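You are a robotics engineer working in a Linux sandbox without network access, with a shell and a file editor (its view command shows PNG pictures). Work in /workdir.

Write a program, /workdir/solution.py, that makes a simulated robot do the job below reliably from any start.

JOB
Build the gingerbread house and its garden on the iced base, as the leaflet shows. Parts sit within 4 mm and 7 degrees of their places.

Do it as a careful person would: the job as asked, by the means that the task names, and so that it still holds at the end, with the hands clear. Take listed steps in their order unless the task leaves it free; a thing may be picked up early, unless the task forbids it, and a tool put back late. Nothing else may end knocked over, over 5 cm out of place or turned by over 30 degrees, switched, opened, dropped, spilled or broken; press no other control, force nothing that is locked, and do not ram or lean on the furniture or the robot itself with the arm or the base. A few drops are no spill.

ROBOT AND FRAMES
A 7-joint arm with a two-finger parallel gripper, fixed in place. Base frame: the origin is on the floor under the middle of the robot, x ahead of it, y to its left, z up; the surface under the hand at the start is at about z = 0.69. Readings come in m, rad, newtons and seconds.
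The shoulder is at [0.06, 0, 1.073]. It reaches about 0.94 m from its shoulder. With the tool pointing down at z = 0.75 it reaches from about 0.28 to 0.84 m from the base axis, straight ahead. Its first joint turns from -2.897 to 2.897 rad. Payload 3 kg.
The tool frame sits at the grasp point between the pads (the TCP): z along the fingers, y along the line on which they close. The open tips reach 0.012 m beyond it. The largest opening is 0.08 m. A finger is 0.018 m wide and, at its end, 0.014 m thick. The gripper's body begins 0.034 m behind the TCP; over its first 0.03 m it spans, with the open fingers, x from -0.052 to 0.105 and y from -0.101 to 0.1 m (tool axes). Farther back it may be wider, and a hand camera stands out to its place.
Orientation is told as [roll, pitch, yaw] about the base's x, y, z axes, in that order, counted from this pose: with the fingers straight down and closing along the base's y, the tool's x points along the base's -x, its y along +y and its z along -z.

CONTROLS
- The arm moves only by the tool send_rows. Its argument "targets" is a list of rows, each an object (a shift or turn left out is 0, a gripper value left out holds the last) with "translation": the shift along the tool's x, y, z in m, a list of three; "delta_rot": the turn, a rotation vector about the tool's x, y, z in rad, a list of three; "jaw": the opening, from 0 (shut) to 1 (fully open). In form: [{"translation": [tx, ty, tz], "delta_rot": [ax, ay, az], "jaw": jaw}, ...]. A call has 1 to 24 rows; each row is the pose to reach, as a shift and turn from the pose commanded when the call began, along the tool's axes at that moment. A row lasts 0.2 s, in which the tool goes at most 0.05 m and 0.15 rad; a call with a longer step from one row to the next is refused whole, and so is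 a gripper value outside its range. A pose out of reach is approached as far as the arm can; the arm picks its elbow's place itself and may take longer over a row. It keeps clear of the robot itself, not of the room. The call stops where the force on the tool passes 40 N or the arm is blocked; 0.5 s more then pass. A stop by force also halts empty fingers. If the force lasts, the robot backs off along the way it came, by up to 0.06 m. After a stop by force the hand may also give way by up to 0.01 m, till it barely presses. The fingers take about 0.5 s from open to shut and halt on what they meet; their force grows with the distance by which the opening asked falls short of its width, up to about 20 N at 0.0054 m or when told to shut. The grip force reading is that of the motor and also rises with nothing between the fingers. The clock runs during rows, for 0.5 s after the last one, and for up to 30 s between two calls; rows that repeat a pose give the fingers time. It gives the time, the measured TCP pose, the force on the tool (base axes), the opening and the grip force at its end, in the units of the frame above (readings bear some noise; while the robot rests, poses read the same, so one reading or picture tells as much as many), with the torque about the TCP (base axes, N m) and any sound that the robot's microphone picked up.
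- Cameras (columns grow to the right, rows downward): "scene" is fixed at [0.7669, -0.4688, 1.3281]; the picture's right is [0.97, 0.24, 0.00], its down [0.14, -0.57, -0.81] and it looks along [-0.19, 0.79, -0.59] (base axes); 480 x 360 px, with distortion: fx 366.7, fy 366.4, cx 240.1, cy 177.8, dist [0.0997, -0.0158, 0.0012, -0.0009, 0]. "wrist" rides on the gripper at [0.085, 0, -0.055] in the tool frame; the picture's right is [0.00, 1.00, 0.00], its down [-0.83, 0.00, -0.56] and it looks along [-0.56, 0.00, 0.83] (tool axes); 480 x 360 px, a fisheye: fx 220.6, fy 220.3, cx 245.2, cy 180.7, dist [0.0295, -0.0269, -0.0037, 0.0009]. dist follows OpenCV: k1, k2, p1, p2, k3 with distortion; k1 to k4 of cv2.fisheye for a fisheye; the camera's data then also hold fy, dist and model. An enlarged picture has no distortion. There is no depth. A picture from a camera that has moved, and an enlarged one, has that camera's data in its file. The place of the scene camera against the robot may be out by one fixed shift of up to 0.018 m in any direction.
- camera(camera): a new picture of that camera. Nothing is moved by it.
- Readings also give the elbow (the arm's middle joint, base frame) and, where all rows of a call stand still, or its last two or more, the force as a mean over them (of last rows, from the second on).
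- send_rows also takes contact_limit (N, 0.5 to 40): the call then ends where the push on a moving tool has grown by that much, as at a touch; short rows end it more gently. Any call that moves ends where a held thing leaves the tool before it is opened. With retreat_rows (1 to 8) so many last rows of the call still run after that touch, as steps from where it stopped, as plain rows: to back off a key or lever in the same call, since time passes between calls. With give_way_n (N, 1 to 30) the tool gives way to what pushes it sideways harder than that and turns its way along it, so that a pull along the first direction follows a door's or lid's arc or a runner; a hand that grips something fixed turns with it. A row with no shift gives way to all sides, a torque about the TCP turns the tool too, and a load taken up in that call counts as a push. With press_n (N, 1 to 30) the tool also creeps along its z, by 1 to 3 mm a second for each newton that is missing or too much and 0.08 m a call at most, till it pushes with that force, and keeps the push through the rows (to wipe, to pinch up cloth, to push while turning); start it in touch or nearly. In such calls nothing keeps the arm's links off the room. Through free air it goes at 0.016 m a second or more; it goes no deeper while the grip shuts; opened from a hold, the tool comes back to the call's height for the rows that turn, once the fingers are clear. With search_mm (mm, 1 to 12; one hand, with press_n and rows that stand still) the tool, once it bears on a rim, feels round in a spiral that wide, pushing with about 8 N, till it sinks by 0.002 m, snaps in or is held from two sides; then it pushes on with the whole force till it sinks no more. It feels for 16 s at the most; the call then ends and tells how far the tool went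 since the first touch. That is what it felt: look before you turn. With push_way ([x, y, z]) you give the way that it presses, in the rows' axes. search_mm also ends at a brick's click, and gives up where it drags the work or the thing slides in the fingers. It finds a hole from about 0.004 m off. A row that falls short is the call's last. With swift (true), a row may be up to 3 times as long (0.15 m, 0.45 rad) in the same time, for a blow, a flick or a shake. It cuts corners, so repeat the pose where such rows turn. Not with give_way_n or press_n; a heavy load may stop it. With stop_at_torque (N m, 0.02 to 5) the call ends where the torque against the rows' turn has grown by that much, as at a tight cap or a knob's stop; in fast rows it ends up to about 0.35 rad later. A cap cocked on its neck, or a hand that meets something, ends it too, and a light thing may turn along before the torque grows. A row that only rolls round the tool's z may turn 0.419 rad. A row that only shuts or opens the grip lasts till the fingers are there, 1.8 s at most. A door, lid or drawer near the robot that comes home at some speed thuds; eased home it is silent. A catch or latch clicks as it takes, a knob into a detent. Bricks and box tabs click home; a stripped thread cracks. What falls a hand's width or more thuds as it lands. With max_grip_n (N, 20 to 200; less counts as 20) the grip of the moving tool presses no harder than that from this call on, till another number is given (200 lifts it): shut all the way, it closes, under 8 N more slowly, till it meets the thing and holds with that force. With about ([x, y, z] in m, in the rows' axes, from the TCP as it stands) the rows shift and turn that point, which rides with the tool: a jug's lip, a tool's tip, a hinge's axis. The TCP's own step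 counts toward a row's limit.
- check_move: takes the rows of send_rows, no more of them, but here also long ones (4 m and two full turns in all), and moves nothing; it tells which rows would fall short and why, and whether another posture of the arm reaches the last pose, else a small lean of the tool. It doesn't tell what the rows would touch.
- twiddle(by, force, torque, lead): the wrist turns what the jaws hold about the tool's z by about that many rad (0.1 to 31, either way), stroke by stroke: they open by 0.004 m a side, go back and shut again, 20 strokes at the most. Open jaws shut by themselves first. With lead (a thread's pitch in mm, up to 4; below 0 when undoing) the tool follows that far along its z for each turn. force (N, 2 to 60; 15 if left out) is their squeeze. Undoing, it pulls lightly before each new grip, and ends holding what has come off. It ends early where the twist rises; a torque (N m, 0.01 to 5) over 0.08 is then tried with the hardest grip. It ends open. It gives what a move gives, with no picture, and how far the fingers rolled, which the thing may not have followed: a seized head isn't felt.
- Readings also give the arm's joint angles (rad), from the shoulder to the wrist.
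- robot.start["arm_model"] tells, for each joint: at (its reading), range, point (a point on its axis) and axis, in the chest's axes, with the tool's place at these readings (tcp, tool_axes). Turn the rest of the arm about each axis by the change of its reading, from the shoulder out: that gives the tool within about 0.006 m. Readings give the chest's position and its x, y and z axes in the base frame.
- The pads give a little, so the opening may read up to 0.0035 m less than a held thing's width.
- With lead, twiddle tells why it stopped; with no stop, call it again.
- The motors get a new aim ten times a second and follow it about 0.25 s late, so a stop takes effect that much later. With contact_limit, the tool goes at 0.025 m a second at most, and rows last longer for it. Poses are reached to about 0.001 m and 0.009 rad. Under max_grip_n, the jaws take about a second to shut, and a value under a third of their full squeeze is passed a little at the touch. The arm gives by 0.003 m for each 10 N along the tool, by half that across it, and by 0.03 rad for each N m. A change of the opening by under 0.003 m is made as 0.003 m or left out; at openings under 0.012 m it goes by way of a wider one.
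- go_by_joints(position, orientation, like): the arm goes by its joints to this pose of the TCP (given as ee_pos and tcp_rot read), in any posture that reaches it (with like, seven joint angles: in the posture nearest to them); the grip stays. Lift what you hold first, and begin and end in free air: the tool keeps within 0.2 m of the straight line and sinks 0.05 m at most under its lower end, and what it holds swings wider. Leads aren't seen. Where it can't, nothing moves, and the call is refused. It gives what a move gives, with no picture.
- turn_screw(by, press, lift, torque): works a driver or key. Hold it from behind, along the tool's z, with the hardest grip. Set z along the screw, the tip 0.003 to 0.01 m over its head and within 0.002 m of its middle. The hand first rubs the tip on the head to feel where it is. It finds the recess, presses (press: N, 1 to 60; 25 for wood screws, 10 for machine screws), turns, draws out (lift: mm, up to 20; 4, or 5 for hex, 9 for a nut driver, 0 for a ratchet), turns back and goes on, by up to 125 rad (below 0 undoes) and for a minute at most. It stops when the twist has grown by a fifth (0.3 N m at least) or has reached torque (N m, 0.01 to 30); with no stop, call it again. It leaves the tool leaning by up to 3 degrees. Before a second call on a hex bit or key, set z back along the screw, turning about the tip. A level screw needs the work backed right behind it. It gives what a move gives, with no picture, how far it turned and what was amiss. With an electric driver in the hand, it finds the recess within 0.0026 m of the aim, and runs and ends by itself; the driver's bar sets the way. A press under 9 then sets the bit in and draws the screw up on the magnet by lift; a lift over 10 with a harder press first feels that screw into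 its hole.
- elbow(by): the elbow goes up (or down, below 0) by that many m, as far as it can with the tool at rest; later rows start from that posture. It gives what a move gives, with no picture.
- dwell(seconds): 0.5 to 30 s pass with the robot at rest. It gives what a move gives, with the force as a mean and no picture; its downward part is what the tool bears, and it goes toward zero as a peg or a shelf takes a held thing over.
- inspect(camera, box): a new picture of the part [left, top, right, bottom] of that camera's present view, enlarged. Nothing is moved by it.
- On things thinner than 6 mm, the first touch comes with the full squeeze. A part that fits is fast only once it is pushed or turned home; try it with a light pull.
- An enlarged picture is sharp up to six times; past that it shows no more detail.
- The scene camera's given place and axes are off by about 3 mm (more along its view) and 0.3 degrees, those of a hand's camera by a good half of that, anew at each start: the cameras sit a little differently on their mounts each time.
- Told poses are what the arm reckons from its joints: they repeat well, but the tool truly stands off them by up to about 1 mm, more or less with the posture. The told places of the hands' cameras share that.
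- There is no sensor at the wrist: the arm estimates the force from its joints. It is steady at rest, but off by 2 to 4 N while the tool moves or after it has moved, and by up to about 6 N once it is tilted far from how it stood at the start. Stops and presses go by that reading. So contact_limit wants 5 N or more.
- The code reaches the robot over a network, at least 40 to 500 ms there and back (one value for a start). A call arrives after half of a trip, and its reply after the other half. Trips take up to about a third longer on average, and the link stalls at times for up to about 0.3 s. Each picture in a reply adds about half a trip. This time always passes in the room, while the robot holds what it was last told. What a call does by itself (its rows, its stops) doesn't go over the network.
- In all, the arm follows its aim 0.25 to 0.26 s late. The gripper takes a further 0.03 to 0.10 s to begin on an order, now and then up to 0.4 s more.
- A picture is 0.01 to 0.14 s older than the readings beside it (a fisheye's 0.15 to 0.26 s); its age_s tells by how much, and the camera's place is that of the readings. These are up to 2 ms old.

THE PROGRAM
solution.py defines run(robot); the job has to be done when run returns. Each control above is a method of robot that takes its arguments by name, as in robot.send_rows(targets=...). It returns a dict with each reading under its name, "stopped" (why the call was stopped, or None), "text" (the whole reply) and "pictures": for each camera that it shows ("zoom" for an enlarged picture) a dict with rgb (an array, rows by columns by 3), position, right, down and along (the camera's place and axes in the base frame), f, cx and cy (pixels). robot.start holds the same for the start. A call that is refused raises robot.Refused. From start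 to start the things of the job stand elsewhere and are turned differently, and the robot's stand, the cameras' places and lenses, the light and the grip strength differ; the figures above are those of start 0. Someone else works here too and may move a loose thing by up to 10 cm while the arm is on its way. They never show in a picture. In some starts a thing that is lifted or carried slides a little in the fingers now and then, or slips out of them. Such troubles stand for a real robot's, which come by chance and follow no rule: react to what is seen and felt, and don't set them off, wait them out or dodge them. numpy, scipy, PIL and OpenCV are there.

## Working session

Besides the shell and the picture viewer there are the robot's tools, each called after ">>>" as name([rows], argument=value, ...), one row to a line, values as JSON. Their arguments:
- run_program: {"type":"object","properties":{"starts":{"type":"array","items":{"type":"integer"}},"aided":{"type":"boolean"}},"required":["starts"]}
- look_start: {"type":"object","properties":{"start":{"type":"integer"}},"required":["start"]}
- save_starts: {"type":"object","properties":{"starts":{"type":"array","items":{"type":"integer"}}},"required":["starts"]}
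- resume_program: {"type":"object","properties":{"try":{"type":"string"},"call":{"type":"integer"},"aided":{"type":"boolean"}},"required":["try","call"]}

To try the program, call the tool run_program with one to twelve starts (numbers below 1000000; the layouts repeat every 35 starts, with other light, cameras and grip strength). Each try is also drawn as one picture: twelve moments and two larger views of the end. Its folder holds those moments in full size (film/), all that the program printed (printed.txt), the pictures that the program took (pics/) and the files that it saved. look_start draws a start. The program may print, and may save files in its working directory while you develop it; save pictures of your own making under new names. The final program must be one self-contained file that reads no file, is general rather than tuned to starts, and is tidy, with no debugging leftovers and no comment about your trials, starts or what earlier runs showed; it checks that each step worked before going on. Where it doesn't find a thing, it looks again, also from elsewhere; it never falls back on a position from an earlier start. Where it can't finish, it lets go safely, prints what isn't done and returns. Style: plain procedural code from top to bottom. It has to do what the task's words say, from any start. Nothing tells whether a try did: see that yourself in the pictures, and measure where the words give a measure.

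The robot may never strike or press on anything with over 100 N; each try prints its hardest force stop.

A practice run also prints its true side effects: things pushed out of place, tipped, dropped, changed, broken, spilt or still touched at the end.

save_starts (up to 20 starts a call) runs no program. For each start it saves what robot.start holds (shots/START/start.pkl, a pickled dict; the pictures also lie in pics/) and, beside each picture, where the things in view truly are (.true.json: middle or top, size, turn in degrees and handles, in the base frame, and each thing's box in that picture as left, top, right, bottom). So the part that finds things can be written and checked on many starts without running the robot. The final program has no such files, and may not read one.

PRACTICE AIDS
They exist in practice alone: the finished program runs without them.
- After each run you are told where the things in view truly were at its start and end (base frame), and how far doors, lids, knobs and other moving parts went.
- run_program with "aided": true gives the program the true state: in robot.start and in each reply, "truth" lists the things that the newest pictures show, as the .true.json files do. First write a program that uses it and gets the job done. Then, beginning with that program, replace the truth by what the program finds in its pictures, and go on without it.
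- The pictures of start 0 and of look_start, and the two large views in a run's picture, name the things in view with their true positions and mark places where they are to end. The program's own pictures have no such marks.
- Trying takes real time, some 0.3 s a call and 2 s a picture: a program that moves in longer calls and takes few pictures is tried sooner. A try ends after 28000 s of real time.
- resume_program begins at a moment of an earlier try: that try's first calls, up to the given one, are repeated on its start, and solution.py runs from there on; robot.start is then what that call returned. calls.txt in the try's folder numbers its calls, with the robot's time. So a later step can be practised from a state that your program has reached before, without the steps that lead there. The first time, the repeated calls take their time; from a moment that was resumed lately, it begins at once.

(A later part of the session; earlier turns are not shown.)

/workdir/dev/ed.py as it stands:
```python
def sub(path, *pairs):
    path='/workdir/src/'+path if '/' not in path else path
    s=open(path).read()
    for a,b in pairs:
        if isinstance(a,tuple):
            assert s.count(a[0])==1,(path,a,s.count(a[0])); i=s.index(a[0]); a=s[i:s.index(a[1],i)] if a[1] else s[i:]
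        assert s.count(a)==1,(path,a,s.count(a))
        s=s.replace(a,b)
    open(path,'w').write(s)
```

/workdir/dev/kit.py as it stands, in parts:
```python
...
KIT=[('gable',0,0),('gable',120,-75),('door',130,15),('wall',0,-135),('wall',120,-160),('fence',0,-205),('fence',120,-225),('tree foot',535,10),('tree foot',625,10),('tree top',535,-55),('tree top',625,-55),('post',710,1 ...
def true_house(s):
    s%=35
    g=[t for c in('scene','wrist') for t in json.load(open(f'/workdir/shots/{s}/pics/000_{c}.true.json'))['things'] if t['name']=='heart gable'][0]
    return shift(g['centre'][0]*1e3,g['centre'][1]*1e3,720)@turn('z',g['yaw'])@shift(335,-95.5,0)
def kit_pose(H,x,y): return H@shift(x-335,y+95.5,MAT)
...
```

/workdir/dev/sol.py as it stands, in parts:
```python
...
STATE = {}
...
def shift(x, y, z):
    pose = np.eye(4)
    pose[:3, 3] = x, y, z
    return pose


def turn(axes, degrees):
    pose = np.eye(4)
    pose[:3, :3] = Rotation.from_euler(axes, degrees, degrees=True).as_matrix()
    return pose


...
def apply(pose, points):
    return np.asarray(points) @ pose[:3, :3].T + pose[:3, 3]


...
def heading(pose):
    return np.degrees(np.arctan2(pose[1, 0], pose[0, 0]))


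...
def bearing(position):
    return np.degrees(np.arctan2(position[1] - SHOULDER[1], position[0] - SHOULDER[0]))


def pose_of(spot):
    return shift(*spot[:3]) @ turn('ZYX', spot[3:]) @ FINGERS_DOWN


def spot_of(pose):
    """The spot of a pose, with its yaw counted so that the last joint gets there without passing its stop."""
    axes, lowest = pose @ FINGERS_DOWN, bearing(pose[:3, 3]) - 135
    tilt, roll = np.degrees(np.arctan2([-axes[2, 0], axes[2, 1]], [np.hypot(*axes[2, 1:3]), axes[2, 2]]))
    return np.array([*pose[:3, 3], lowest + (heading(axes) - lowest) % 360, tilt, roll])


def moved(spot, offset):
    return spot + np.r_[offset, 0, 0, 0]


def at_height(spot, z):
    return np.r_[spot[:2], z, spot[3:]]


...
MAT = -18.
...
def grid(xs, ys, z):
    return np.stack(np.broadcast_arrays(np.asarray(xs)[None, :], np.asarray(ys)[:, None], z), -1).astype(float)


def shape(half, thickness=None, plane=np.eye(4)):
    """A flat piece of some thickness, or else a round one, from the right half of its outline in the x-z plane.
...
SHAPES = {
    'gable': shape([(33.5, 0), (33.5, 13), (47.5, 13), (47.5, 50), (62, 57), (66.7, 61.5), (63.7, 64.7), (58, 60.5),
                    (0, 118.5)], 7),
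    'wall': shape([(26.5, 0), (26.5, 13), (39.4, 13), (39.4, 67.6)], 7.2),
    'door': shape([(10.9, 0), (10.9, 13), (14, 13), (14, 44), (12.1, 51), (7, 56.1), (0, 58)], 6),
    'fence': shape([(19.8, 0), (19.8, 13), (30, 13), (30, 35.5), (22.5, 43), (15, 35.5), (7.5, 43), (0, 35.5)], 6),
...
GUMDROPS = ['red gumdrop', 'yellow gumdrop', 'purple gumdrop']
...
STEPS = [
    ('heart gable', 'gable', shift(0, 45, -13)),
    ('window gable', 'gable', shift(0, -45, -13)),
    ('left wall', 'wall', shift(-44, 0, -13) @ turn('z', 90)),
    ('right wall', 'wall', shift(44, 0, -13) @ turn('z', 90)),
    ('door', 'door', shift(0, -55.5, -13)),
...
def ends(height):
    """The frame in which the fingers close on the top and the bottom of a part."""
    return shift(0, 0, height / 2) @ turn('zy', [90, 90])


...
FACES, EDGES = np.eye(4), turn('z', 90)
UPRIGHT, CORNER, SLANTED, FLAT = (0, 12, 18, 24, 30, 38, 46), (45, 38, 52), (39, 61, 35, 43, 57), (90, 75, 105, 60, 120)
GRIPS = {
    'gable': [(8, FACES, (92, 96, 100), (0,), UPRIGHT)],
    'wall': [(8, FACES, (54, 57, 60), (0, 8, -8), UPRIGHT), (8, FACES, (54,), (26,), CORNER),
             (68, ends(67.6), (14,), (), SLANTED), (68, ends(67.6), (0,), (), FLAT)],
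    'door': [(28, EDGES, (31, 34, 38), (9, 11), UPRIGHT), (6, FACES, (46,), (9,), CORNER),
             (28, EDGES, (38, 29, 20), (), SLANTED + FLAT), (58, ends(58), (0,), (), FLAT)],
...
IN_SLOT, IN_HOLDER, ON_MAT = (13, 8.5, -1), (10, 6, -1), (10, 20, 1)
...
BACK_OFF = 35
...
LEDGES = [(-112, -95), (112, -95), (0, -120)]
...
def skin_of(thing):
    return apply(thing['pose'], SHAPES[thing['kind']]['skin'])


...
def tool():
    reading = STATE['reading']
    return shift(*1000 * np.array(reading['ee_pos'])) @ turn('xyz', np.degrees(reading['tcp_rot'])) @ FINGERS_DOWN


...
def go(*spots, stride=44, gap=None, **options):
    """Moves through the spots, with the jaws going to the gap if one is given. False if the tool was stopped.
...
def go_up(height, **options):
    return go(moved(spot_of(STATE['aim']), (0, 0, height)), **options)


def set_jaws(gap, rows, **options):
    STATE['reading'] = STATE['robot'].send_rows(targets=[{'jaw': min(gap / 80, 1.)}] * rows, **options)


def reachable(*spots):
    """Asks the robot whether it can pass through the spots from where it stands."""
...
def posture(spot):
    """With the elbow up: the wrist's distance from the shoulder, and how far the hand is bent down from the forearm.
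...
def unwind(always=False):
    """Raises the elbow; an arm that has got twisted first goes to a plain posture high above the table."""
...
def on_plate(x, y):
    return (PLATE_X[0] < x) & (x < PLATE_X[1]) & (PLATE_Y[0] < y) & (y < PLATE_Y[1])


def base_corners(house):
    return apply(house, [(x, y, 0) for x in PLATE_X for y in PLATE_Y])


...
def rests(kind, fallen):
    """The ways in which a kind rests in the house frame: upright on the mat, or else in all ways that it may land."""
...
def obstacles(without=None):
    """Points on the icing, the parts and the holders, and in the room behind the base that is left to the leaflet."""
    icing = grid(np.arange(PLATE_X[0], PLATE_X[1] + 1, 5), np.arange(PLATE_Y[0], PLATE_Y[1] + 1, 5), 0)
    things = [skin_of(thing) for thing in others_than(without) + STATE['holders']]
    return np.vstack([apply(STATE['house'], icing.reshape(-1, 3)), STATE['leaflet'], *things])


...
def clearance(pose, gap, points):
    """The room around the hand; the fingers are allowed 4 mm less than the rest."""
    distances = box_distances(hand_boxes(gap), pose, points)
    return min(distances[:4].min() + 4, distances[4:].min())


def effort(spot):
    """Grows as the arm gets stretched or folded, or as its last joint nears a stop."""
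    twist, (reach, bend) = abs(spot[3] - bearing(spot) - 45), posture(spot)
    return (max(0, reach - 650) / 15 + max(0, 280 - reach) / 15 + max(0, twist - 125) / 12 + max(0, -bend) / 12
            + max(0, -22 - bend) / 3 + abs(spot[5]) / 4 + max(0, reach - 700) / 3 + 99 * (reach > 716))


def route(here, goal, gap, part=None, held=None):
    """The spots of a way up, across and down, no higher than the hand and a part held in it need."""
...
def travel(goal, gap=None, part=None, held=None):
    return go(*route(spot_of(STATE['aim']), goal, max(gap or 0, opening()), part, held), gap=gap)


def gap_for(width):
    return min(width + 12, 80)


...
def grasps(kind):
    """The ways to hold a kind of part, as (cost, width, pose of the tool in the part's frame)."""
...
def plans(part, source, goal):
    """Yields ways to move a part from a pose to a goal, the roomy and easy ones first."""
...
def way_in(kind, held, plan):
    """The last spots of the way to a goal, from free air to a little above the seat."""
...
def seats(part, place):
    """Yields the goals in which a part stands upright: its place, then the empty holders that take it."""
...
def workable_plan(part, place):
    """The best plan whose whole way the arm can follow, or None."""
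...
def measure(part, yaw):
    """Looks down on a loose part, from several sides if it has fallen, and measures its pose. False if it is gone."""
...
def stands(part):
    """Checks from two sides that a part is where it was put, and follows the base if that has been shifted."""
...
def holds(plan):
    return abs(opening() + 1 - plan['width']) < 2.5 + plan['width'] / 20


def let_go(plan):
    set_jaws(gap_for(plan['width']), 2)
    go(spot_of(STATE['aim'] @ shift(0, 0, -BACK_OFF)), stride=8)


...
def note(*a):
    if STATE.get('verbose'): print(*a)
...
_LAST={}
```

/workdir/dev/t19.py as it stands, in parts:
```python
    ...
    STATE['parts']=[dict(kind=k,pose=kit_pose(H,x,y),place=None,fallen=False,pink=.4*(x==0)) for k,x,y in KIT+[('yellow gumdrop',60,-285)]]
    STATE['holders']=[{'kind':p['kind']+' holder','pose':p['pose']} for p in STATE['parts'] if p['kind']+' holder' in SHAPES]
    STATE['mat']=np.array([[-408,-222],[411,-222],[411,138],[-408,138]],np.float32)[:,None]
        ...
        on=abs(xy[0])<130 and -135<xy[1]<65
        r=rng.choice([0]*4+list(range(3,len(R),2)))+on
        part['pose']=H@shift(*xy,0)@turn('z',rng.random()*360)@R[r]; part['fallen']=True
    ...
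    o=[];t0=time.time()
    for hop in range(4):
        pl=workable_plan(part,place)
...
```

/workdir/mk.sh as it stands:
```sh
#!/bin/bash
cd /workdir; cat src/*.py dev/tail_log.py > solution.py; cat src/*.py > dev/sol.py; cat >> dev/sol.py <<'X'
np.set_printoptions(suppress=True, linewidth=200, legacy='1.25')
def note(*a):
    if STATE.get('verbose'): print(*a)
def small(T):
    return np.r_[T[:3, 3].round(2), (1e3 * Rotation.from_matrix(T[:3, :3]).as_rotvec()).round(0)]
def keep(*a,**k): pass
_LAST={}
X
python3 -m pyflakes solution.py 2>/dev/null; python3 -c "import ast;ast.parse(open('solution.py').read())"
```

```bash
cd /workdir/dev; sed -i "s|    s=open(path).read()|    path+='' if path.endswith('.py') else '.py'\n    s=open(path).read()|" ed.py; cat > e1.py <<'E'
from ed import sub
sub('b_model',
("""FEELING = [(0, 0), (0, 1.3), (0, -1.3), (2, 0), (-2, 0), (0, 2.6), (0, -2.6), (2, 1.5), (-2, -1.5), (2, -1.5),
           (-2, 1.5), (4, 0), (-4, 0)]
""","""# The offsets, along and across a slot, at which a part that meets the rim is tried again.
FEELING = sorted(((1.1 * (i + j % 2 / 2), j) for i, j in product(range(-3, 3), range(-2, 3))), key=norm)[:19]
"""),
(("    'tree foot': [(6, FACES, (42","    'roof panel': [(22, FACES"),
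"""    'tree foot': [(6, FACES, (42, 45, 48), (0, 5, -5), UPRIGHT), (43, EDGES, (33,), (), (61, 57, 70, 90)),
                  (43, EDGES, (38.5,), (), (39, 35, 43, 119)), (67, ends(67), (0,), (), FLAT)],
    'tree top': [(6, FACES, (57, 60, 63), (0,), UPRIGHT), (31, EDGES, (38.5,), (), (61, 57, 70, 90)),
                 (31, EDGES, (44,), (), (39, 35, 43, 119)), (43, EDGES, (20,), (), (61, 70, 90)),
                 (74, ends(74), (0,), (), FLAT)],
"""))
sub('f_plan',
(("    \"\"\"The ways to hold a kind of part, as","def plans("),
'''    """The ways to hold a kind of part, as (cost, width, pose of the tool in the part's frame, family)."""
    found = []
    for family, (width, frame, heights, offsets, tilts) in enumerate(GRIPS[kind]):
        for z, tilt in product(heights, tilts):
            tip = np.abs(apply(turn('y', tilt), [(9, 0, 12), (-9, 0, 12)])[:, 0]).max()
            lying = tip + 1.2 - SHAPES[kind]['skin'][:, 1].max()
            for x in offsets or (lying, lying - 4):
                awkward = tilt / 12 + abs(x) / 3 if offsets else tilts.index(tilt) / 2 + (x - lying) / 2
                found += [(5 * family + (z - heights[0]) / 2 + awkward, width,
                           frame @ pose_of([side * x, 0, z, 0, side * tilt, 0]), family)
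                          for side in (1, -1)[:1 + bool(x or tilt)]]
    return found


'''),
("""    kind, others, choices = part['kind'], obstacles(part), grasps(part['kind'])
""","""    kind, others = part['kind'], obstacles(part)
    choices = [grasp for grasp in grasps(kind) if part.get('missed', []).count(grasp[3]) < 2]
"""),
("for index, (cost, _, grasp) in enumerate(choices):","for index, (cost, _, grasp, _) in enumerate(choices):"),
("""            yield dict(goal, cost=cost, width=choices[index][1], grasp=choices[index][2],
                       source=poses[0][s0], spin=turn('z', spins[s1]), room=(room(0, s0, index), room(1, s1, index)))
""","""            _, width, grasp, family = choices[index]
            yield dict(goal, cost=cost, width=width, grasp=grasp, family=family, source=poses[0][s0],
                       room=(room(0, s0, index), room(1, s1, index)),  # DEV
                       spin=turn('z', spins[s1]))
"""))
sub('g_job',
("""        if holds(plan) and go_up(20, stride=4) and holds(plan):
            return held
""","""        part['missed'] = [] if holds(plan) or not part['fallen'] else part.get('missed', []) + [plan['family']]
        if holds(plan) and go_up(20, stride=4) and holds(plan):
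            return held
"""),
(("    plan = None if part['fallen'] else workable_plan(part, place)\n","    if plan is None: _LAST"),
"""    first = None if part['fallen'] else workable_plan(part, place)
    if not measure(part, spot_of(first['source'] @ first['grasp'])[3] if first else bearing(part['pose'][:3, 3]) + 45):
        return False
    plan = first and workable_plan(part, place)
    if not plan or plan['cost'] > first['cost'] + 3 or plan['place'] is None:
        unwind(always=True)
        plan = workable_plan(part, place)
"""),
("""        if _LAST.pop('noplan', 0): return False
        unwind()
""","""        if _LAST.pop('noplan', 0): return False
        unwind(always=True)
"""),
("""    unwind()
    if point is not None and norm(""","""    if point is not None and norm("""),
("""def prepare(robot):""",'''def straighten(gable):
    """Sets a gable upright if a wall has tipped it in its slot, by closing the fingers on it where it should be."""
    for _ in range(2):
        unwind(always=True)
        plan = None if stands(gable) else workable_plan(gable, gable['place'])
        if plan is None:
            return
        hand = plan['source'] @ plan['grasp']
        note('STRAIGHTEN')
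        if travel(spot_of(hand @ shift(0, 0, -BACK_OFF)), 38) and go(spot_of(hand), stride=4, contact_limit=8):
            set_jaws(0, 3, max_grip_n=20)
        let_go(plan)


def prepare(robot):'''),
("""            left.remove(name)
""","""            left.remove(name)
            for part in STATE['parts']:
                if name == 'right wall' and part['kind'] == 'gable':
                    straighten(part)
"""))
E
python3 e1.py; cd ..; ./mk.sh; cd dev; python3 -c "
from sol import *
print([(round(a,2),b) for a,b in FEELING])"; (timeout 550 python3 t19.py 1 14 4 > /tmp/o4 &  timeout 550 python3 t19.py 1 8 5 7 17 > /tmp/o5; wait); cat /tmp/o4 /tmp/o5
```

```text
[(0.0, 0), (-1.1, 0), (1.1, 0), (-0.55, -1), (-0.55, 1), (0.55, -1), (0.55, 1), (-1.65, -1), (-1.65, 1), (1.65, -1), (1.65, 1), (0.0, -2), (0.0, 2), (-2.2, 0), (2.2, 0), (-1.1, -2), (-1.1, 2), (1.1, -2), (1.1, 2)]
door 9 [-187.   70.] rest 0 w58 t0>0 c24 mat[-311.   40.] | w28 t28>28 c5 mat[-311.   40.] | w28 t28>28 c5 mat[-311.   40.] | w28 t28>28 c5 mat[-311.   40.] 54s
door 17 [-155.   91.] rest 0 w28 t0>0 c14 mat[-291.   20.] | w28 t50>-39 c25 holder | w28 t29>29 c21 FINAL 15s
door 17 [-92.  12.] rest 6 NO PLAN 12s
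door 4 [-161.  101.] rest 0 NO PLAN 16s
door 19 [-153.   54.] rest 3 w28 t-18>-18 c8 holder | NO PLAN 11s
door 3 [-171.   84.] rest 3 w28 t29>29 c20 FINAL 1s
door 7 [-175.   86.] rest 5 NO PLAN 13s
door 15 [-146.   89.] rest 5 NO PLAN 10s
door 3 [-105.   24.] rest 6 NO PLAN 10s
door 5 [-166.   72.] rest 3 w28 t29>29 c23 FINAL 1s
door 16 [-191.  135.] rest 3 w28 t-12>-12 c4 holder | w28 t29>29 c20 FINAL 3s
door 15 [-172.   71.] rest 0 w28 t28>28 c6 mat[-291.   20.] | w28 t50>-39 c22 holder | w28 t29>29 c20 FINAL 15s
door 4 [-73.   2.] rest 4 NO PLAN 16s
door 16 [-66.  18.] rest 4 NO PLAN 13s
left tree foot 9 [113.  98.] rest 0 NO PLAN 1s
left tree foot 15 [-91.  -9.] rest 1 NO PLAN 1s
left tree foot 19 [177.  74.] rest 3 w6 t11>11 c2 FINAL 0s
left tree foot 8 [-99. -12.] rest 1 NO PLAN 1s
left tree foot 10 [-99.  26.] rest 1 NO PLAN 1s
left tree foot 3 [101.  92.] rest 3 NO PLAN 5s
left tree foot 15 [146.  87.] rest 3 NO PLAN 5s
left tree foot 5 [-84.   4.] rest 1 NO PLAN 1s
left tree top 2 [145.  90.] rest 0 NO PLAN 1s
left tree top 1 [150.  62.] rest 3 w6 t0>0 c0 FINAL 0s
left tree top 4 [-93. -27.] rest 1 NO PLAN 1s
left tree top 0 [206.  -4.] rest 0 NO PLAN 1s
left tree top 5 [-65.  13.] rest 4 NO PLAN 2s
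left tree top 1 [-80. -22.] rest 1 NO PLAN 1s
left tree top 6 [172.  -3.] rest 0 NO PLAN 1s
left tree top 3 [96.  1.] rest 4 NO PLAN 3s
left fence 7 [-286. -120.] rest 5 NO PLAN 12s
left fence 0 [-155. -137.] rest 0 w60 t15>15 c18 mat[ 245. -144.] | w60 t-29>-29 c14 mat[ 245. -144.] | w60 t-29>-29 c14 mat[ 245. -144.] | w60 t-29>-29 c14 mat[ 245. -144.] 39s
left fence 4 [-288. -145.] rest 3 w6 t11>11 c3 FINAL 0s
left fence 12 [-269. -119.] rest 3 w6 t0>0 c2 FINAL 0s
left fence 15 [-313. -149.] rest 0 w60 t28>28 c16 mat[ 245. -144.] | w60 t-29>-29 c14 mat[ 245. -144.] | w60 t-29>-29 c14 mat[ 245. -144.] | w60 t-29>-29 c14 mat[ 245. -144.] 43s
left fence 12 [-274.  -94.] rest 0 NO PLAN 11s
left fence 15 [-317. -163.] rest 0 w60 t0>0 c16 mat[ 245. -144.] | w60 t-29>-29 c14 mat[ 245. -144.] | w60 t-29>-29 c14 mat[ 245. -144.] | w60 t-29>-29 c14 mat[ 245. -144.] 40s
left fence 14 [-167.  -93.] rest 5 NO PLAN 10s
```

```bash
cd /workdir/dev; cat > e2.py <<'E'
from ed import sub
sub('b_model',
(("for held_kind, half_length in {","# Ranges of log"),
"""HOLDERS = {'gable': 42, 'wall': 35, 'door': 19, 'fence': 28, 'tree foot': 22, 'tree top': 34, 'post': 14}
for held_kind, half_length in HOLDERS.items():
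    SHAPES[held_kind + ' holder'] = shape([(half_length, 0), (half_length, 10)], 26)

"""))
sub('e_find',("in_holder = kind + ' holder' in SHAPES and","in_holder = kind in HOLDERS and"))
sub('f_plan',
(("    for holder in sorted(STATE['holders']","def free_patches"),
'''    for holder in sorted(STATE['holders'], key=lambda holder: (holder['for'] != kind, HOLDERS[holder['for']])):
        if all(norm(skin_of(other) - holder['pose'][:3, 3], axis=1).min() > 12 for other in STATE['parts']):
            if HOLDERS[holder['for']] >= HOLDERS.get(kind, 99) and (kind == holder['for'] or part['fallen']):
                yield {'pose': holder['pose'], 'seating': IN_HOLDER, 'place': None, 'fallen': kind != holder['for']}
            if holder['for'] == 'gable' and kind == 'wall' and abs(part['pose'][2, 1]) > .7:
                for spin in (0, 180):
                    on_side = turn('z', spin) @ shift(-40.3, 0, 39.4) @ turn('y', 90)
                    yield {'pose': holder['pose'] @ on_side, 'seating': IN_HOLDER, 'place': None, 'fallen': True}


'''),
(("def goals(part, place):","def spot_above"),
'''def stations(part, place):
    """Yields goals in free places from which a part may go on to a seat with a new grip, the most promising first."""
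    kind, stops = part['kind'], []
    poses = [shift(*patch) @ turn('z', yaw) @ rests(kind, True)[0]
             for patch in free_patches(part) for yaw in range(0, 360, 45)]
    for pose in poses + [shift(x, y, 0) for x, y in LEDGES if kind in GUMDROPS]:
        onward = (next(plans(part, STATE['house'] @ pose, seat), None) for seat in seats(part, place))
        stops += [(plan['cost'], STATE['house'] @ pose) for plan in islice(filter(None, onward), 2)]
    note('stops', [round(c, 1) for c, _ in stops])
    for pose in {pose.tobytes(): pose for _, pose in sorted(stops, key=lambda stop: stop[0])}.values():
        yield {'pose': pose, 'seating': ON_MAT, 'place': None, 'fallen': True}


def workable(part, source, goals):
    """The best plan from a pose to the first of the goals to which the arm can follow the whole way, or None."""
    for goal in goals:
        tried = set()
        for plan in plans(part, source, goal):
            hand, held, gap = plan['source'] @ plan['grasp'], inv(plan['grasp']), gap_for(plan['width'])
            pick, put = spot_of(hand), spot_of(plan['pose'] @ plan['spin'] @ plan['grasp'])
            manner = tuple((np.r_[pick[3:], put[3:]] / [25, 7, 20, 25, 7, 20]).round())
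            if manner in tried:
                continue
            tried.add(manner)
            last = way_in(part['kind'], held, plan)
            if reachable(*route(spot_of(STATE['aim']), spot_of(hand @ shift(0, 0, -BACK_OFF)), gap), pick,
                         *route(pick, last[0], gap, part, held), *last, put):
                note('plan', len(tried), round(plan['cost'], 1), np.round(plan['room'], 1), plan['width'], plan['grasp'][:3, 3].round(), pick.round(), put.round(), 'final' if plan['place'] is not None else 'STATION')
                return plan
            if len(tried) > 40:
                break
        note('no plan', len(tried))
    return None


def workable_plan(part, place):
    """A plan that takes a part to its place, to a holder, or else to a station from which it can go on; or None."""
    plan = workable(part, part['pose'], seats(part, place))
    for station in [] if plan else stations(part, place):
        plan = workable(part, part['pose'], [station])
        if plan and workable(part, station['pose'], seats(part, place)):
            return plan
        plan = None
    return plan


'''))
sub('g_job',
("""    STATE['holders'] = [{'kind': part['kind'] + ' holder', 'pose': part['pose']} for part in STATE['parts']
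                        if part['kind'] + ' holder' in SHAPES]
""","""    STATE['holders'] = [{'kind': part['kind'] + ' holder', 'for': part['kind'], 'pose': part['pose']}
                        for part in STATE['parts'] if part['kind'] in HOLDERS]
"""),
("    return inserted and stands(part)","    return inserted and (part['place'] is None or stands(part))"))
E
python3 e2.py; sed -i "s/{'kind':p\['kind'\]+' holder','pose'/{'kind':p['kind']+' holder','for':p['kind'],'pose'/" t19.py t8.py; sed -i 's/r=rng.choice(\[0\]\*4+list(range(3,len(R),2)))+on/r=int(on)/; s/range(4):/range(5):/' t19.py; cd ..; ./mk.sh; cd dev;  (timeout 560 python3 t19.py 1 12 4 7 > /tmp/o4 &  timeout 560 python3 t19.py 1 10 5 17 > /tmp/o5; wait); cat /tmp/o4 /tmp/o5
```

```text
door 9 [-187.   70.] rest 0 w58 t0>0 c27 mat[-360.   19.] | w28 t-29>60 c11 holder | w28 t29>29 c19 FINAL 32s
door 10 [-100.   29.] rest 1 w58 t-30>-30 c21 mat[-299.   -0.] | w28 t-29>60 c21 holder | w28 t29>29 c18 FINAL 24s
door 1 [-90.  23.] rest 1 NO PLAN 22s
door 0 [-172.   71.] rest 0 w28 t29>29 c15 mat[-300.   41.] | w28 t-29>60 c15 holder | w28 t29>29 c18 FINAL 31s
door 13 [-78.  21.] rest 1 w28 t-15>-15 c9 mat[-300.   41.] | w28 t-29>60 c13 holder | w28 t29>29 c17 FINAL 36s
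door 15 [-177.   63.] rest 0 NO PLAN 30s
door 7 [-91.  18.] rest 1 w28 t59>-30 c20 holder | w28 t29>29 c25 FINAL 3s
door 10 [-101.    3.] rest 1 NO PLAN 32s
door 14 [-196.   75.] rest 0 w58 t0>0 c21 mat[-300.   41.] | w28 t-29>60 c15 holder | w28 t29>29 c18 FINAL 35s
door 5 [-176.  150.] rest 0 w28 t46>46 c18 mat[-320.   -9.] | w28 t-29>60 c17 holder | w28 t29>29 c18 FINAL 34s
door 16 [-137.  102.] rest 0 NO PLAN 31s
door 7 [-97. -17.] rest 1 w58 t-15>-15 c25 mat[-360.   19.] | w28 t-29>60 c11 holder | w28 t29>29 c19 FINAL 30s
left tree top 2 [136. 104.] rest 0 NO PLAN 2s
left tree top 7 [-93. -27.] rest 1 NO PLAN 2s
left tree top 0 [-71. -14.] rest 1 NO PLAN 2s
left tree top 7 [-85.  96.] rest 0 NO PLAN 2s
left tree top 1 [ 75. -19.] rest 1 NO PLAN 2s
left tree top 4 [150.   8.] rest 0 NO PLAN 2s
left tree top 4 [207.  -8.] rest 0 NO PLAN 1s
left tree top 7 [210.  -8.] rest 0 NO PLAN 1s
left tree top 19 [183.   1.] rest 0 NO PLAN 2s
left tree top 16 [117. 108.] rest 0 NO PLAN 2s
left tree top 5 [-98. -23.] rest 1 NO PLAN 2s
left tree top 6 [137.  89.] rest 0 NO PLAN 2s
left tree foot 9 [-91.  31.] rest 1 NO PLAN 2s
left tree foot 10 [124. 101.] rest 0 NO PLAN 2s
left tree foot 7 [56. 96.] rest 0 NO PLAN 1s
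left tree foot 8 [-98.  40.] rest 1 NO PLAN 2s
left tree foot 14 [199. 149.] rest 0 NO PLAN 2s
left tree foot 6 [127. 120.] rest 0 NO PLAN 1s
left tree foot 5 [-104.   15.] rest 1 NO PLAN 1s
left tree foot 5 [-99. -12.] rest 1 NO PLAN 1s
left tree foot 6 [-73. -21.] rest 1 NO PLAN 1s
left tree foot 9 [146.  87.] rest 0 NO PLAN 1s
left fence 8 [ -98. -173.] rest 0 w60 t0>0 c16 mat[ 275. -176.] | w60 t-29>60 c20 holder | w6 t-12>-12 c3 FINAL 22s
left fence 11 [-138. -174.] rest 0 w60 t-29>60 c28 holder | w6 t-12>-12 c3 FINAL 2s
left fence 8 [-150. -145.] rest 0 NO PLAN 27s
left fence 17 [-277. -104.] rest 0 w60 t-29>60 c26 holder | w6 t-12>-12 c1 FINAL 3s
left fence 4 [-294. -158.] rest 0 w43 t14>14 c19 mat[ 261. -138.] | w60 t-29>60 c21 holder | w6 t11>11 c2 FINAL 25s
left fence 13 [-141. -169.] rest 0 w60 t0>0 c17 mat[ 245. -144.] | w60 t-29>60 c21 holder | w6 t-12>-12 c4 FINAL 26s
left fence 2 [-136. -184.] rest 0 w60 t15>15 c17 mat[ 245. -144.] | w60 t-29>60 c26 holder | w6 t-12>-12 c1 FINAL 27s
left fence 12 [-267. -126.] rest 0 w60 t-29>60 c23 holder | w6 t0>0 c5 FINAL 4s
left fence 11 [-199. -180.] rest 0 w43 t0>0 c20 mat[ 245. -144.] | w60 t-29>60 c24 holder | w6 t-12>-12 c3 FINAL 27s
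left fence 3 [-165. -113.] rest 0 NO PLAN 29s
```

```bash
cd /workdir/dev; cat > scene.py <<'E'
from kit import *
import sys,time,sol
sol.reachable=lambda *spots: all(posture(s)[1]>-36 and 240<posture(s)[0]<717 for s in spots)
def setup(s,n):
    name,kind,place=STEPS[n]
    H=STATE['house']=true_house(s);STATE['aim']=pose_of([450,100,950,0,0,0])
    STATE['parts']=[dict(kind=k,pose=kit_pose(H,x,y),place=None,fallen=False,pink=.4*(x==0)) for k,x,y in KIT+[('yellow gumdrop',60,-285)]]
    STATE['holders']=[{'kind':p['kind']+' holder','for':p['kind'],'pose':p['pose']} for p in STATE['parts'] if p['kind']+' holder' in SHAPES]
    STATE['mat']=np.array([[-408,-222],[411,-222],[411,138],[-408,138]],np.float32)[:,None]
    board = grid(np.arange(-160, 161, 10), np.arange(0, 290, 10), 0).reshape(-1, 3)
    STATE['leaflet'] = apply(STATE['house'] @ shift(0, 135, MAT) @ turn('x', 72), board)
    for _,k,p in STEPS[:n+1]:
        part=[q for q in STATE['parts'] if q['kind']==k and q['place'] is None][0]
        if _!=name: part['pose']=H@p;part['place']=p
    return H,part,place
E
cat > t28.py <<'E'
from scene import *
H,part,place=setup(0,7); part['fallen']=True; STATE['verbose']=1
part['pose']=H@shift(207,-8,0)@rests(part['kind'],True)[0]
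print(free_patches(part))
print([ (inv(H)@s['pose'])[:2,3].round() for s in seats(part,place)])
print(workable_plan(part,place))
E
python3 t28.py
```

```text
[]
[array([-100.,   15.]), array([200.,  40.]), array([-335.,  -40.]), array([-215.,  -64.]), array([-335.,   96.]), array([-215.,   20.])]
no plan 0
no plan 0
no plan 0
no plan 0
no plan 0
no plan 0
stops []
None
```

```bash
cd /workdir/dev; cat > e3.py <<'E'
from ed import sub
sub('f_plan',
(("def free_patches(part):","    for pose in poses + [shift(x, y, 0)"),
'''def free_patches(part):
    """Yields poses in the house frame in which a part can lie free: on the mat, and a flat one on the icing too."""
    kind, points = part['kind'], apply(inv(STATE['house']), obstacles(part))
    for floor, count in ((MAT, 3), (0, 2 * (kind in HOLDERS))):
        things = KDTree(points[(floor + 1 < points[:, 2]) & (points[:, 2] < 150), :2])
        area = STATE['mat'] if floor else cv2.convexHull(base_corners(np.eye(4))[:, :2].astype(np.float32))

        def room(places):
            inside = [cv2.pointPolygonTest(area, tuple(place), True) for place in places]
            return np.minimum(things.query(places)[0], inside)

        patches = grid(np.arange(-460, 461, 10), np.arange(-260, 141, 10), 0).reshape(-1, 3)
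        merit = room(patches[:, :2]).clip(None, 55) - abs(norm(apply(STATE['house'], patches)[:, :2], axis=1) - 560) / 20
        for _ in range(count):
            patch = patches[merit.argmax()]
            merit[norm(patches - patch, axis=1) < 100] = -np.inf
            for yaw in range(0, 360, 45):
                pose = shift(*patch[:2], floor - MAT) @ turn('z', yaw) @ rests(kind, True)[0]
                if room(apply(pose, SHAPES[kind]['edges'][::9])[:, :2]).min() > 4:
                    yield pose


def stations(part, place):
    """Yields goals in free places from which a part may go on to a seat with a new grip, the most promising first."""
    stops = []
'''),
("    for pose in poses + [shift(x, y, 0) for x, y in LEDGES if kind in GUMDROPS]:","    for pose in [*free_patches(part), *(shift(x, y, 0) for x, y in LEDGES if part['kind'] in GUMDROPS)]:"))
E
python3 e3.py; cd ..; ./mk.sh; cd dev; cat > t28.py <<'E'
from scene import *
for s in map(int,sys.argv[2:]):
  H,part,place=setup(s,int(sys.argv[1])); part['fallen']=True
  print('layout',s,[ tuple((inv(H)@q['pose'])[:2,3].round()) for q in seats(part,place)])
  for pose in free_patches(part):
    c=apply(pose,SHAPES[part['kind']]['within'].mean(0)); o=[]
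    for seat in seats(part,place):
        p=next(plans(part,H@pose,seat),None)
        o.append('%2.0f(%d)'%(p['cost'],spot_of(p['pose']@p['spin']@p['grasp'])[4]) if p else '-')
    if set(o)!={'-'}: print(c.round(),round(heading(pose)),*o)
    else: print(c.round(),end=' ')
E
python3 t28.py 7 0 4
```

```text
layout 0 [(-100.0, 15.0), (-335.0, -40.0), (-215.0, -64.0), (-335.0, 96.0), (-215.0, 20.0)]
[-310.   30.  -15.] [-310.   30.  -15.] 45 33(-43) 44(-43) 31(-43) - 33(-43)
[-310.   30.  -15.] [-310.   30.  -15.] [-310.   30.  -15.] 180 10(60) 15(60) - 23(60) 26(60)
[-310.   30.  -15.] -135 14(60) 19(60) - 27(60) 30(60)
[-310.   30.  -15.] -90 12(60) 15(60) 17(-43) 21(-39) 19(-39)
[-310.   30.  -15.] -45  9(60) 13(60) - 23(60) 26(60)
[-360. -170.  -15.] 0 18(60) 22(60) 35(-43) 32(60) 35(60)
[-360. -170.  -15.] 45 19(60) 24(60) 39(-43) 33(60) 36(60)
[-360. -170.  -15.] [-360. -170.  -15.] [-360. -170.  -15.] [-360. -170.  -15.] -45  9(60) 13(60) 17(-43) 21(-39) 19(-39)
[ 210. -180.  -15.] 45  9(60) 13(60) 19(-43) 21(-39) 21(-39)
[ 210. -180.  -15.] 90  9(60) 14(60) 18(-43) 20(-39) 20(-39)
[ 210. -180.  -15.] [ 210. -180.  -15.] -45 15(60) 19(60) - 29(60) 32(60)
[ 80. -90.   3.] 45 15(-39) 17(-39) 17(-39) 18(-39) 20(-35)
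[ 80. -90.   3.] [ 80. -90.   3.] [ 80. -90.   3.] [ 80. -90.   3.] [ 80. -90.   3.] [ 80. -90.   3.] [-80. -90.   3.] [-80. -90.   3.] [-80. -90.   3.] [-80. -90.   3.] [-80. -90.   3.] [-80. -90.   3.] [-80. -90.   3.] -45 12(60) 15(60) 28(-39) 25(60) 28(60)
layout 4 [(-100.0, 15.0), (-335.0, -40.0), (-215.0, -64.0), (-335.0, 96.0), (-215.0, 20.0)]
[-350.   30.  -15.] [-350.   30.  -15.] 45 23(60) - - - -
[-350.   30.  -15.] 90 16(-43) 38(-43) 21(-43) 19(-43) 20(-43)
[-350.   30.  -15.] 135  9(60) 10(60) - 16(60) 30(60)
[-350.   30.  -15.] 180 10(60) 11(60) - 16(60) 30(60)
[-350.   30.  -15.] -135 14(60) 15(60) 18(-43) 17(-43) 18(-43)
[-350.   30.  -15.] -90 12(60) 11(60) 18(-43) 17(-43) 18(-43)
[-350.   30.  -15.] -45 10(60) 10(60) - 16(60) 32(60)
[ 210. -180.  -15.] 45  9(60)  9(60) 20(-43) 15(60) 19(-43)
[ 210. -180.  -15.] 90  9(60)  9(60) 19(-43) 15(60) 19(-43)
[ 210. -180.  -15.] [ 210. -180.  -15.] -45 14(60) 13(60) - 19(60) 35(60)
[ 310. -180.  -15.] 45  9(60)  9(60) 20(-43) 15(60) 19(-43)
[ 310. -180.  -15.] 90 10(60) 10(60) - 16(60) 31(60)
[ 310. -180.  -15.] [ 310. -180.  -15.] -90 21(60) 28(-39) 26(-43) 25(-43) 26(-43)
[ 310. -180.  -15.] -45 11(60) 10(60) 30(-43) 16(60) 30(-43)
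[ 80. -90.   3.] 45 14(-39) 16(-39) 17(-39) 16(-39) 19(-39)
[ 80. -90.   3.] [ 80. -90.   3.] [ 80. -90.   3.] [ 80. -90.   3.] [ 80. -90.   3.] [ 80. -90.   3.] 
```

```bash
cd /workdir/dev; cat > t19.py <<'E'
from scene import *
rng=np.random.default_rng(int(sys.argv[1])); N=int(sys.argv[2])
def drop(n,rng):
    s=int(rng.integers(20)); H,part,place=setup(s,n); kind=part['kind']
    src=(inv(H)@part['pose'])[:3,3]; tree=KDTree(obstacles(part)); R=rests(kind,True)
    while True:
        t=rng.random(); xy=src[:2]*t+place[:2,3]*(1-t)+rng.normal(0,25,2)
        on=abs(xy[0])<130 and -135<xy[1]<65
        part['pose']=H@shift(*xy,0)@turn('z',rng.random()*360)@R[int(on)]; part['fallen']=True
        sk=skin_of(part); hs=apply(inv(H),sk)
        inside=(abs(hs[:,0])<131)&(hs[:,1]>-136)&(hs[:,1]<66)
        up=sk[hs[:,2]>hs[:,2].min()+2]
        if (inside.mean()>.7 if on else not inside.any()) and tree.query(up)[0].min()>1.5 and not (n>3 and abs(xy).max()<45): return s,H,part,place,xy
for n in map(int,sys.argv[3:]):
  for trial in range(N):
    s,H,part,place,xy=drop(n,rng); o=[];t0=time.time(); yaw=heading(inv(H)@part['pose'])
    for hop in range(5):
        pl=workable_plan(part,place)
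        if pl is None: o.append('NO PLAN');break
        A,B=spot_of(pl['source']@pl['grasp']),spot_of(pl['pose']@pl['spin']@pl['grasp'])
        o.append('w%d t%d>%d %s'%(pl['width'],A[4],B[4],'F' if pl['place'] is not None else ('mat' if pl['seating']==ON_MAT else 'holder')))
        part.update(pose=pl['pose']@pl['spin'],fallen=pl['fallen'])
        if pl['place'] is not None: break
    print(STEPS[n][0],s,xy.round(),round(yaw),' | '.join(o),'%.0fs'%(time.time()-t0),flush=True)
E
(timeout 570 python3 t19.py 1 8 7 6 > /tmp/o4 &  timeout 570 python3 t19.py 1 8 2 11 > /tmp/o5; wait); cat /tmp/o4 /tmp/o5
```

```text
left tree top 9 [193.   7.] 112 NO PLAN 20s
left tree top 10 [117. 116.] 41 NO PLAN 28s
left tree top 18 [-73. -27.] 12 NO PLAN 24s
left tree top 9 [-98. -40.] -98 NO PLAN 23s
left tree top 8 [136. 104.] 35 NO PLAN 32s
left tree top 17 [-93. -27.] 107 NO PLAN 29s
left tree top 0 [-71. -14.] 153 NO PLAN 27s
left tree top 7 [-102.  -33.] 70 NO PLAN 17s
right tree foot 18 [157. -10.] -9 NO PLAN 23s
right tree foot 6 [101.  13.] 122 w43 t-29>60 holder | w6 t0>0 F 1s
right tree foot 1 [264. 156.] -16 NO PLAN 20s
right tree foot 8 [93. -8.] 25 NO PLAN 23s
right tree foot 5 [95.  4.] 42 NO PLAN 21s
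right tree foot 14 [146.  90.] 38 NO PLAN 23s
right tree foot 13 [115.  33.] 163 w67 t14>14 mat | w43 t-29>60 holder | w6 t0>0 F 19s
right tree foot 14 [82.  7.] -177 w67 t14>14 mat | w43 t-29>60 holder | w6 t0>0 F 19s
left wall 9 [-93.  14.] -14 w68 t14>14 mat | w68 t46>-43 holder | w8 t51>-38 holder | w8 t0>0 F 9s
left wall 10 [-111.  -50.] -61 NO PLAN 5s
left wall 6 [-94. -67.] -132 NO PLAN 9s
left wall 1 [-107.   10.] 113 NO PLAN 6s
left wall 14 [-84.   8.] 106 NO PLAN 5s
left wall 6 [-98. -39.] -70 NO PLAN 6s
left wall 14 [-95. -15.] -176 NO PLAN 10s
left wall 12 [-177.   -7.] 8 NO PLAN 4s
ridge stick 11 [ -14. -181.] -26 w12 t0>0 F 0s
ridge stick 16 [  11. -126.] 24 NO PLAN 15s
ridge stick 4 [  45. -113.] -153 NO PLAN 15s
ridge stick 19 [  21. -195.] 20 w12 t19>19 F 2s
ridge stick 11 [  36. -106.] 144 w12 t0>0 F 1s
ridge stick 7 [ -23. -114.] 102 w12 t0>0 F 0s
ridge stick 8 [   7. -121.] -165 NO PLAN 15s
ridge stick 16 [ -20. -111.] 175 NO PLAN 17s
```

```bash
cd /workdir/dev; cat > e4.py <<'E'
from ed import sub
sub('f_plan',
("""        yield {'pose': pose, 'seating': ON_MAT, 'place': None, 'fallen': True}


def workable(""","""        yield laid_down(pose)


def workable("""),
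("def free_patches(part):",'''def laid_down(pose):
    return {'pose': pose, 'seating': ON_MAT, 'place': None, 'fallen': True}


def free_patches(part):'''),
("def spot_above(",'''def drags(part):
    """Yields short slides of a lying part, as lists of motions, that bring it to where there is room to grip it."""
    body, points = skin_of(part), obstacles(part)
    middle, blocking = body.mean(0), KDTree(points[points[:, 2] > body[:, 2].min() + 2.5])
    options = product((0, 25, 50, 80, 120), range(0, 360, 20), (0, 35, -35, 70, -70))
    rated = []
    for length, direction, spin in [option for option in options if option[0] or not option[1]][1:]:
        slide = apply(turn('z', direction), [length, 0, 0])
        way = [shift(*middle + share * slide) @ turn('z', share * spin) @ shift(*-middle)
               for share in np.linspace(0, 1, 3 + length // 15 + abs(spin) // 20)]
        ends = apply(inv(STATE['house']), [middle, middle + slide, middle + 1.25 * slide])
        if len(set(on_plate(*ends[:, :2].T))) == 1 and cv2.pointPolygonTest(STATE['mat'], ends[1, :2], True) > 0:
            if all(blocking.query(apply(motion, body), distance_upper_bound=9)[0].min() > 2.2 for motion in way[1:]):
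                end = way[-1] @ part['pose']
                plan = next(plans(part, end, laid_down(end)), None)
                rated += [(plan['cost'] + length / 15 + abs(spin) / 20, way)] if plan else []
    note('drags', len(rated))
    for _, way in sorted(rated, key=lambda entry: entry[0]):
        yield way


def workable_drag(part):
    """The spots along which the shut fingertips, set on top of a lying part, can drag it into the open; or None."""
    body, points = skin_of(part), obstacles(part)
    near = body[norm(body[:, :2] - body[:, :2].mean(0), axis=1) < 7]
    hands = [pose_of([*body[:, :2].mean(0), near[:, 2].max(), yaw, tilt, 0]) @ shift(9 * np.sign(tilt), 0, -12)
             for yaw in range(0, 360, 15) for tilt in (0, 15, -15, 30, -28, 42)] if len(near) else []
    hands = [hand for hand in hands if all(clearance(shift(0, 0, z) @ hand, 0, points) > 6.5 for z in (0, 20, 50))]
    hands.sort(key=lambda hand: effort(spot_of(hand)) + abs(spot_of(hand)[4]) / 8)
    for way in islice(drags(part), 12 if hands else 0):
        free = (hand for hand in hands if all(clearance(motion @ hand, 0, points) > 6.5 for motion in way))
        for hand in islice(free, 4):
            spots = np.array([spot_of(motion @ hand) for motion in way])
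            spots[:, 3] = np.unwrap(spots[:, 3], period=360)
            if reachable(*route(spot_of(STATE['aim']), moved(spots[0], (0, 0, 15)), 0), spots[0], spots[-1]):
                _LAST['drag'] = way[-1]
                return spots
    return None


def spot_above('''))
sub('g_job',
("def lower(held",'''def drag(part):
    """Drags a lying part that leaves no room for the fingers into the open, pressing lightly on its top."""
    spots = workable_drag(part)
    if spots is None: _LAST['noplan'] = 1
    if spots is not None and travel(moved(spots[0], (0, 0, 15)), 0):
        go(moved(spots[0], (0, 0, -4)), stride=2, contact_limit=6)
        start = tool()
        go(*[at_height(spot, start[2, 3]) for spot in spots[1:]], stride=4, press_n=8, push_way=(-start[2, :3]).tolist())
        note('dragged', spots[0].round(), spots[-1].round(), spot_of(tool()).round(), STATE['reading']['force'])
        STATE['aim'], part['pose'] = tool(), shift(0, 0, start[2, 3] - tool()[2, 3]) @ tool() @ inv(start) @ part['pose']
        go_up(25, stride=6)


def lower(held'''),
("""    if plan is None: _LAST['noplan'] = _LAST.get('noplan', 0) + 1
""","""    if plan is None and part['fallen']:
        drag(part)
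"""),
("for _ in range(9):","for _ in range(12):"))
E
python3 e4.py; python3 - <<'E'
s=open('t19.py').read()
s=s.replace("""        if pl is None: o.append('NO PLAN');break
""","""        if pl is None:
            sp=workable_drag(part)
            if sp is None: o.append('NO PLAN');break
            o.append('drag %.0f/%.0f t%d'%(norm(sp[-1,:2]-sp[0,:2]),sp[-1,3]-sp[0,3],sp[0,4])); part['pose']=sol._LAST['drag']@part['pose']; continue
""")
open('t19.py','w').write(s)
E
cd ..; ./mk.sh; cd dev; python3 -c "
from sol import *
for t in (0,15,-15): print(apply(pose_of([0,0,0,0,t,0])@shift(9*np.sign(t),0,-12),[(9,0,12),(-9,0,12)]).round(1).tolist())"; (timeout 560 python3 t19.py 1 7 7 6 > /tmp/o4 &  timeout 560 python3 t19.py 1 8 2 11 > /tmp/o5; wait); cat /tmp/o4 /tmp/o5
```

```text
[[-9.0, 0.0, -0.0], [9.0, 0.0, 0.0]]
[[-17.4, 0.0, 4.7], [0.0, 0.0, 0.0]]
[[0.0, 0.0, 0.0], [17.4, 0.0, 4.7]]
left tree top 9 [193.   7.] 112 NO PLAN 21s
left tree top 10 [117. 116.] 41 NO PLAN 27s
left tree top 18 [-73. -27.] 12 NO PLAN 25s
left tree top 9 [-98. -40.] -98 drag 25/0 t-28 | w31 t-29>60 F 31s
left tree top 8 [136. 104.] 35 NO PLAN 30s
left tree top 17 [-93. -27.] 107 drag 80/-0 t29 | w31 t0>0 mat | w31 t-29>60 F 62s
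left tree top 0 [-71. -14.] 153 NO PLAN 27s
right tree foot 7 [108.   9.] -72 w43 t28>28 mat | w43 t-29>60 holder | w6 t0>0 F 20s
right tree foot 0 [110.  34.] 95 w43 t19>19 mat | w43 t-29>60 holder | w6 t0>0 F 26s
right tree foot 13 [109.  23.] -154 w67 t0>0 mat | w43 t-29>60 holder | w6 t0>0 F 25s
right tree foot 13 [157. -10.] -9 NO PLAN 27s
right tree foot 12 [101.  13.] 122 w43 t-33>56 holder | w6 t0>0 F 2s
right tree foot 1 [264. 156.] -16 NO PLAN 24s
right tree foot 8 [93. -8.] 25 drag 50/0 t0 | w43 t-33>56 holder | w6 t0>0 F 49s
left wall 9 [-93.  14.] -14 w68 t14>14 mat | w68 t46>-43 holder | w8 t51>-38 holder | w8 t0>0 F 9s
left wall 10 [-111.  -50.] -61 drag 25/35 t0 | w68 t28>28 mat | w68 t54>-35 holder | w8 t59>-30 holder | w8 t0>0 F 19s
left wall 6 [-94. -67.] -132 drag 3/-35 t-15 | drag 25/-0 t14 | drag 25/0 t0 | drag 50/0 t0 | w68 t28>28 mat 84s
left wall 1 [-107.   10.] 113 drag 26/35 t-28 | w68 t0>0 mat | w68 t-29>60 holder | w8 t65>-24 holder | w8 t0>0 F 25s
left wall 14 [-84.   8.] 106 drag 23/-35 t14 | drag 2/-70 t29 | w68 t28>28 mat | w68 t54>-35 holder | w8 t59>-30 holder 34s
left wall 6 [-98. -39.] -70 drag 51/35 t29 | w68 t28>28 mat | w68 t54>-35 holder | w8 t51>-38 holder | w8 t0>0 F 24s
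left wall 14 [-95. -15.] -176 drag 25/0 t0 | w68 t14>14 mat | w68 t54>-35 holder | w8 t59>-30 holder | w8 t0>0 F 26s
left wall 12 [-177.   -7.] 8 NO PLAN 4s
ridge stick 11 [ -14. -181.] -26 w12 t0>0 F 0s
ridge stick 16 [  11. -126.] 24 drag 25/35 t0 | w12 t0>0 F 31s
ridge stick 4 [  45. -113.] -153 drag 28/70 t-28 | w12 t0>0 F 29s
ridge stick 19 [  21. -195.] 20 w12 t19>19 F 1s
ridge stick 11 [  36. -106.] 144 w12 t0>0 F 1s
ridge stick 7 [ -23. -114.] 102 w12 t0>0 F 0s
ridge stick 8 [   7. -121.] -165 drag 25/35 t0 | w12 t0>0 F 30s
ridge stick 16 [ -20. -111.] 175 drag 53/35 t-15 | w12 t0>0 F 31s
```

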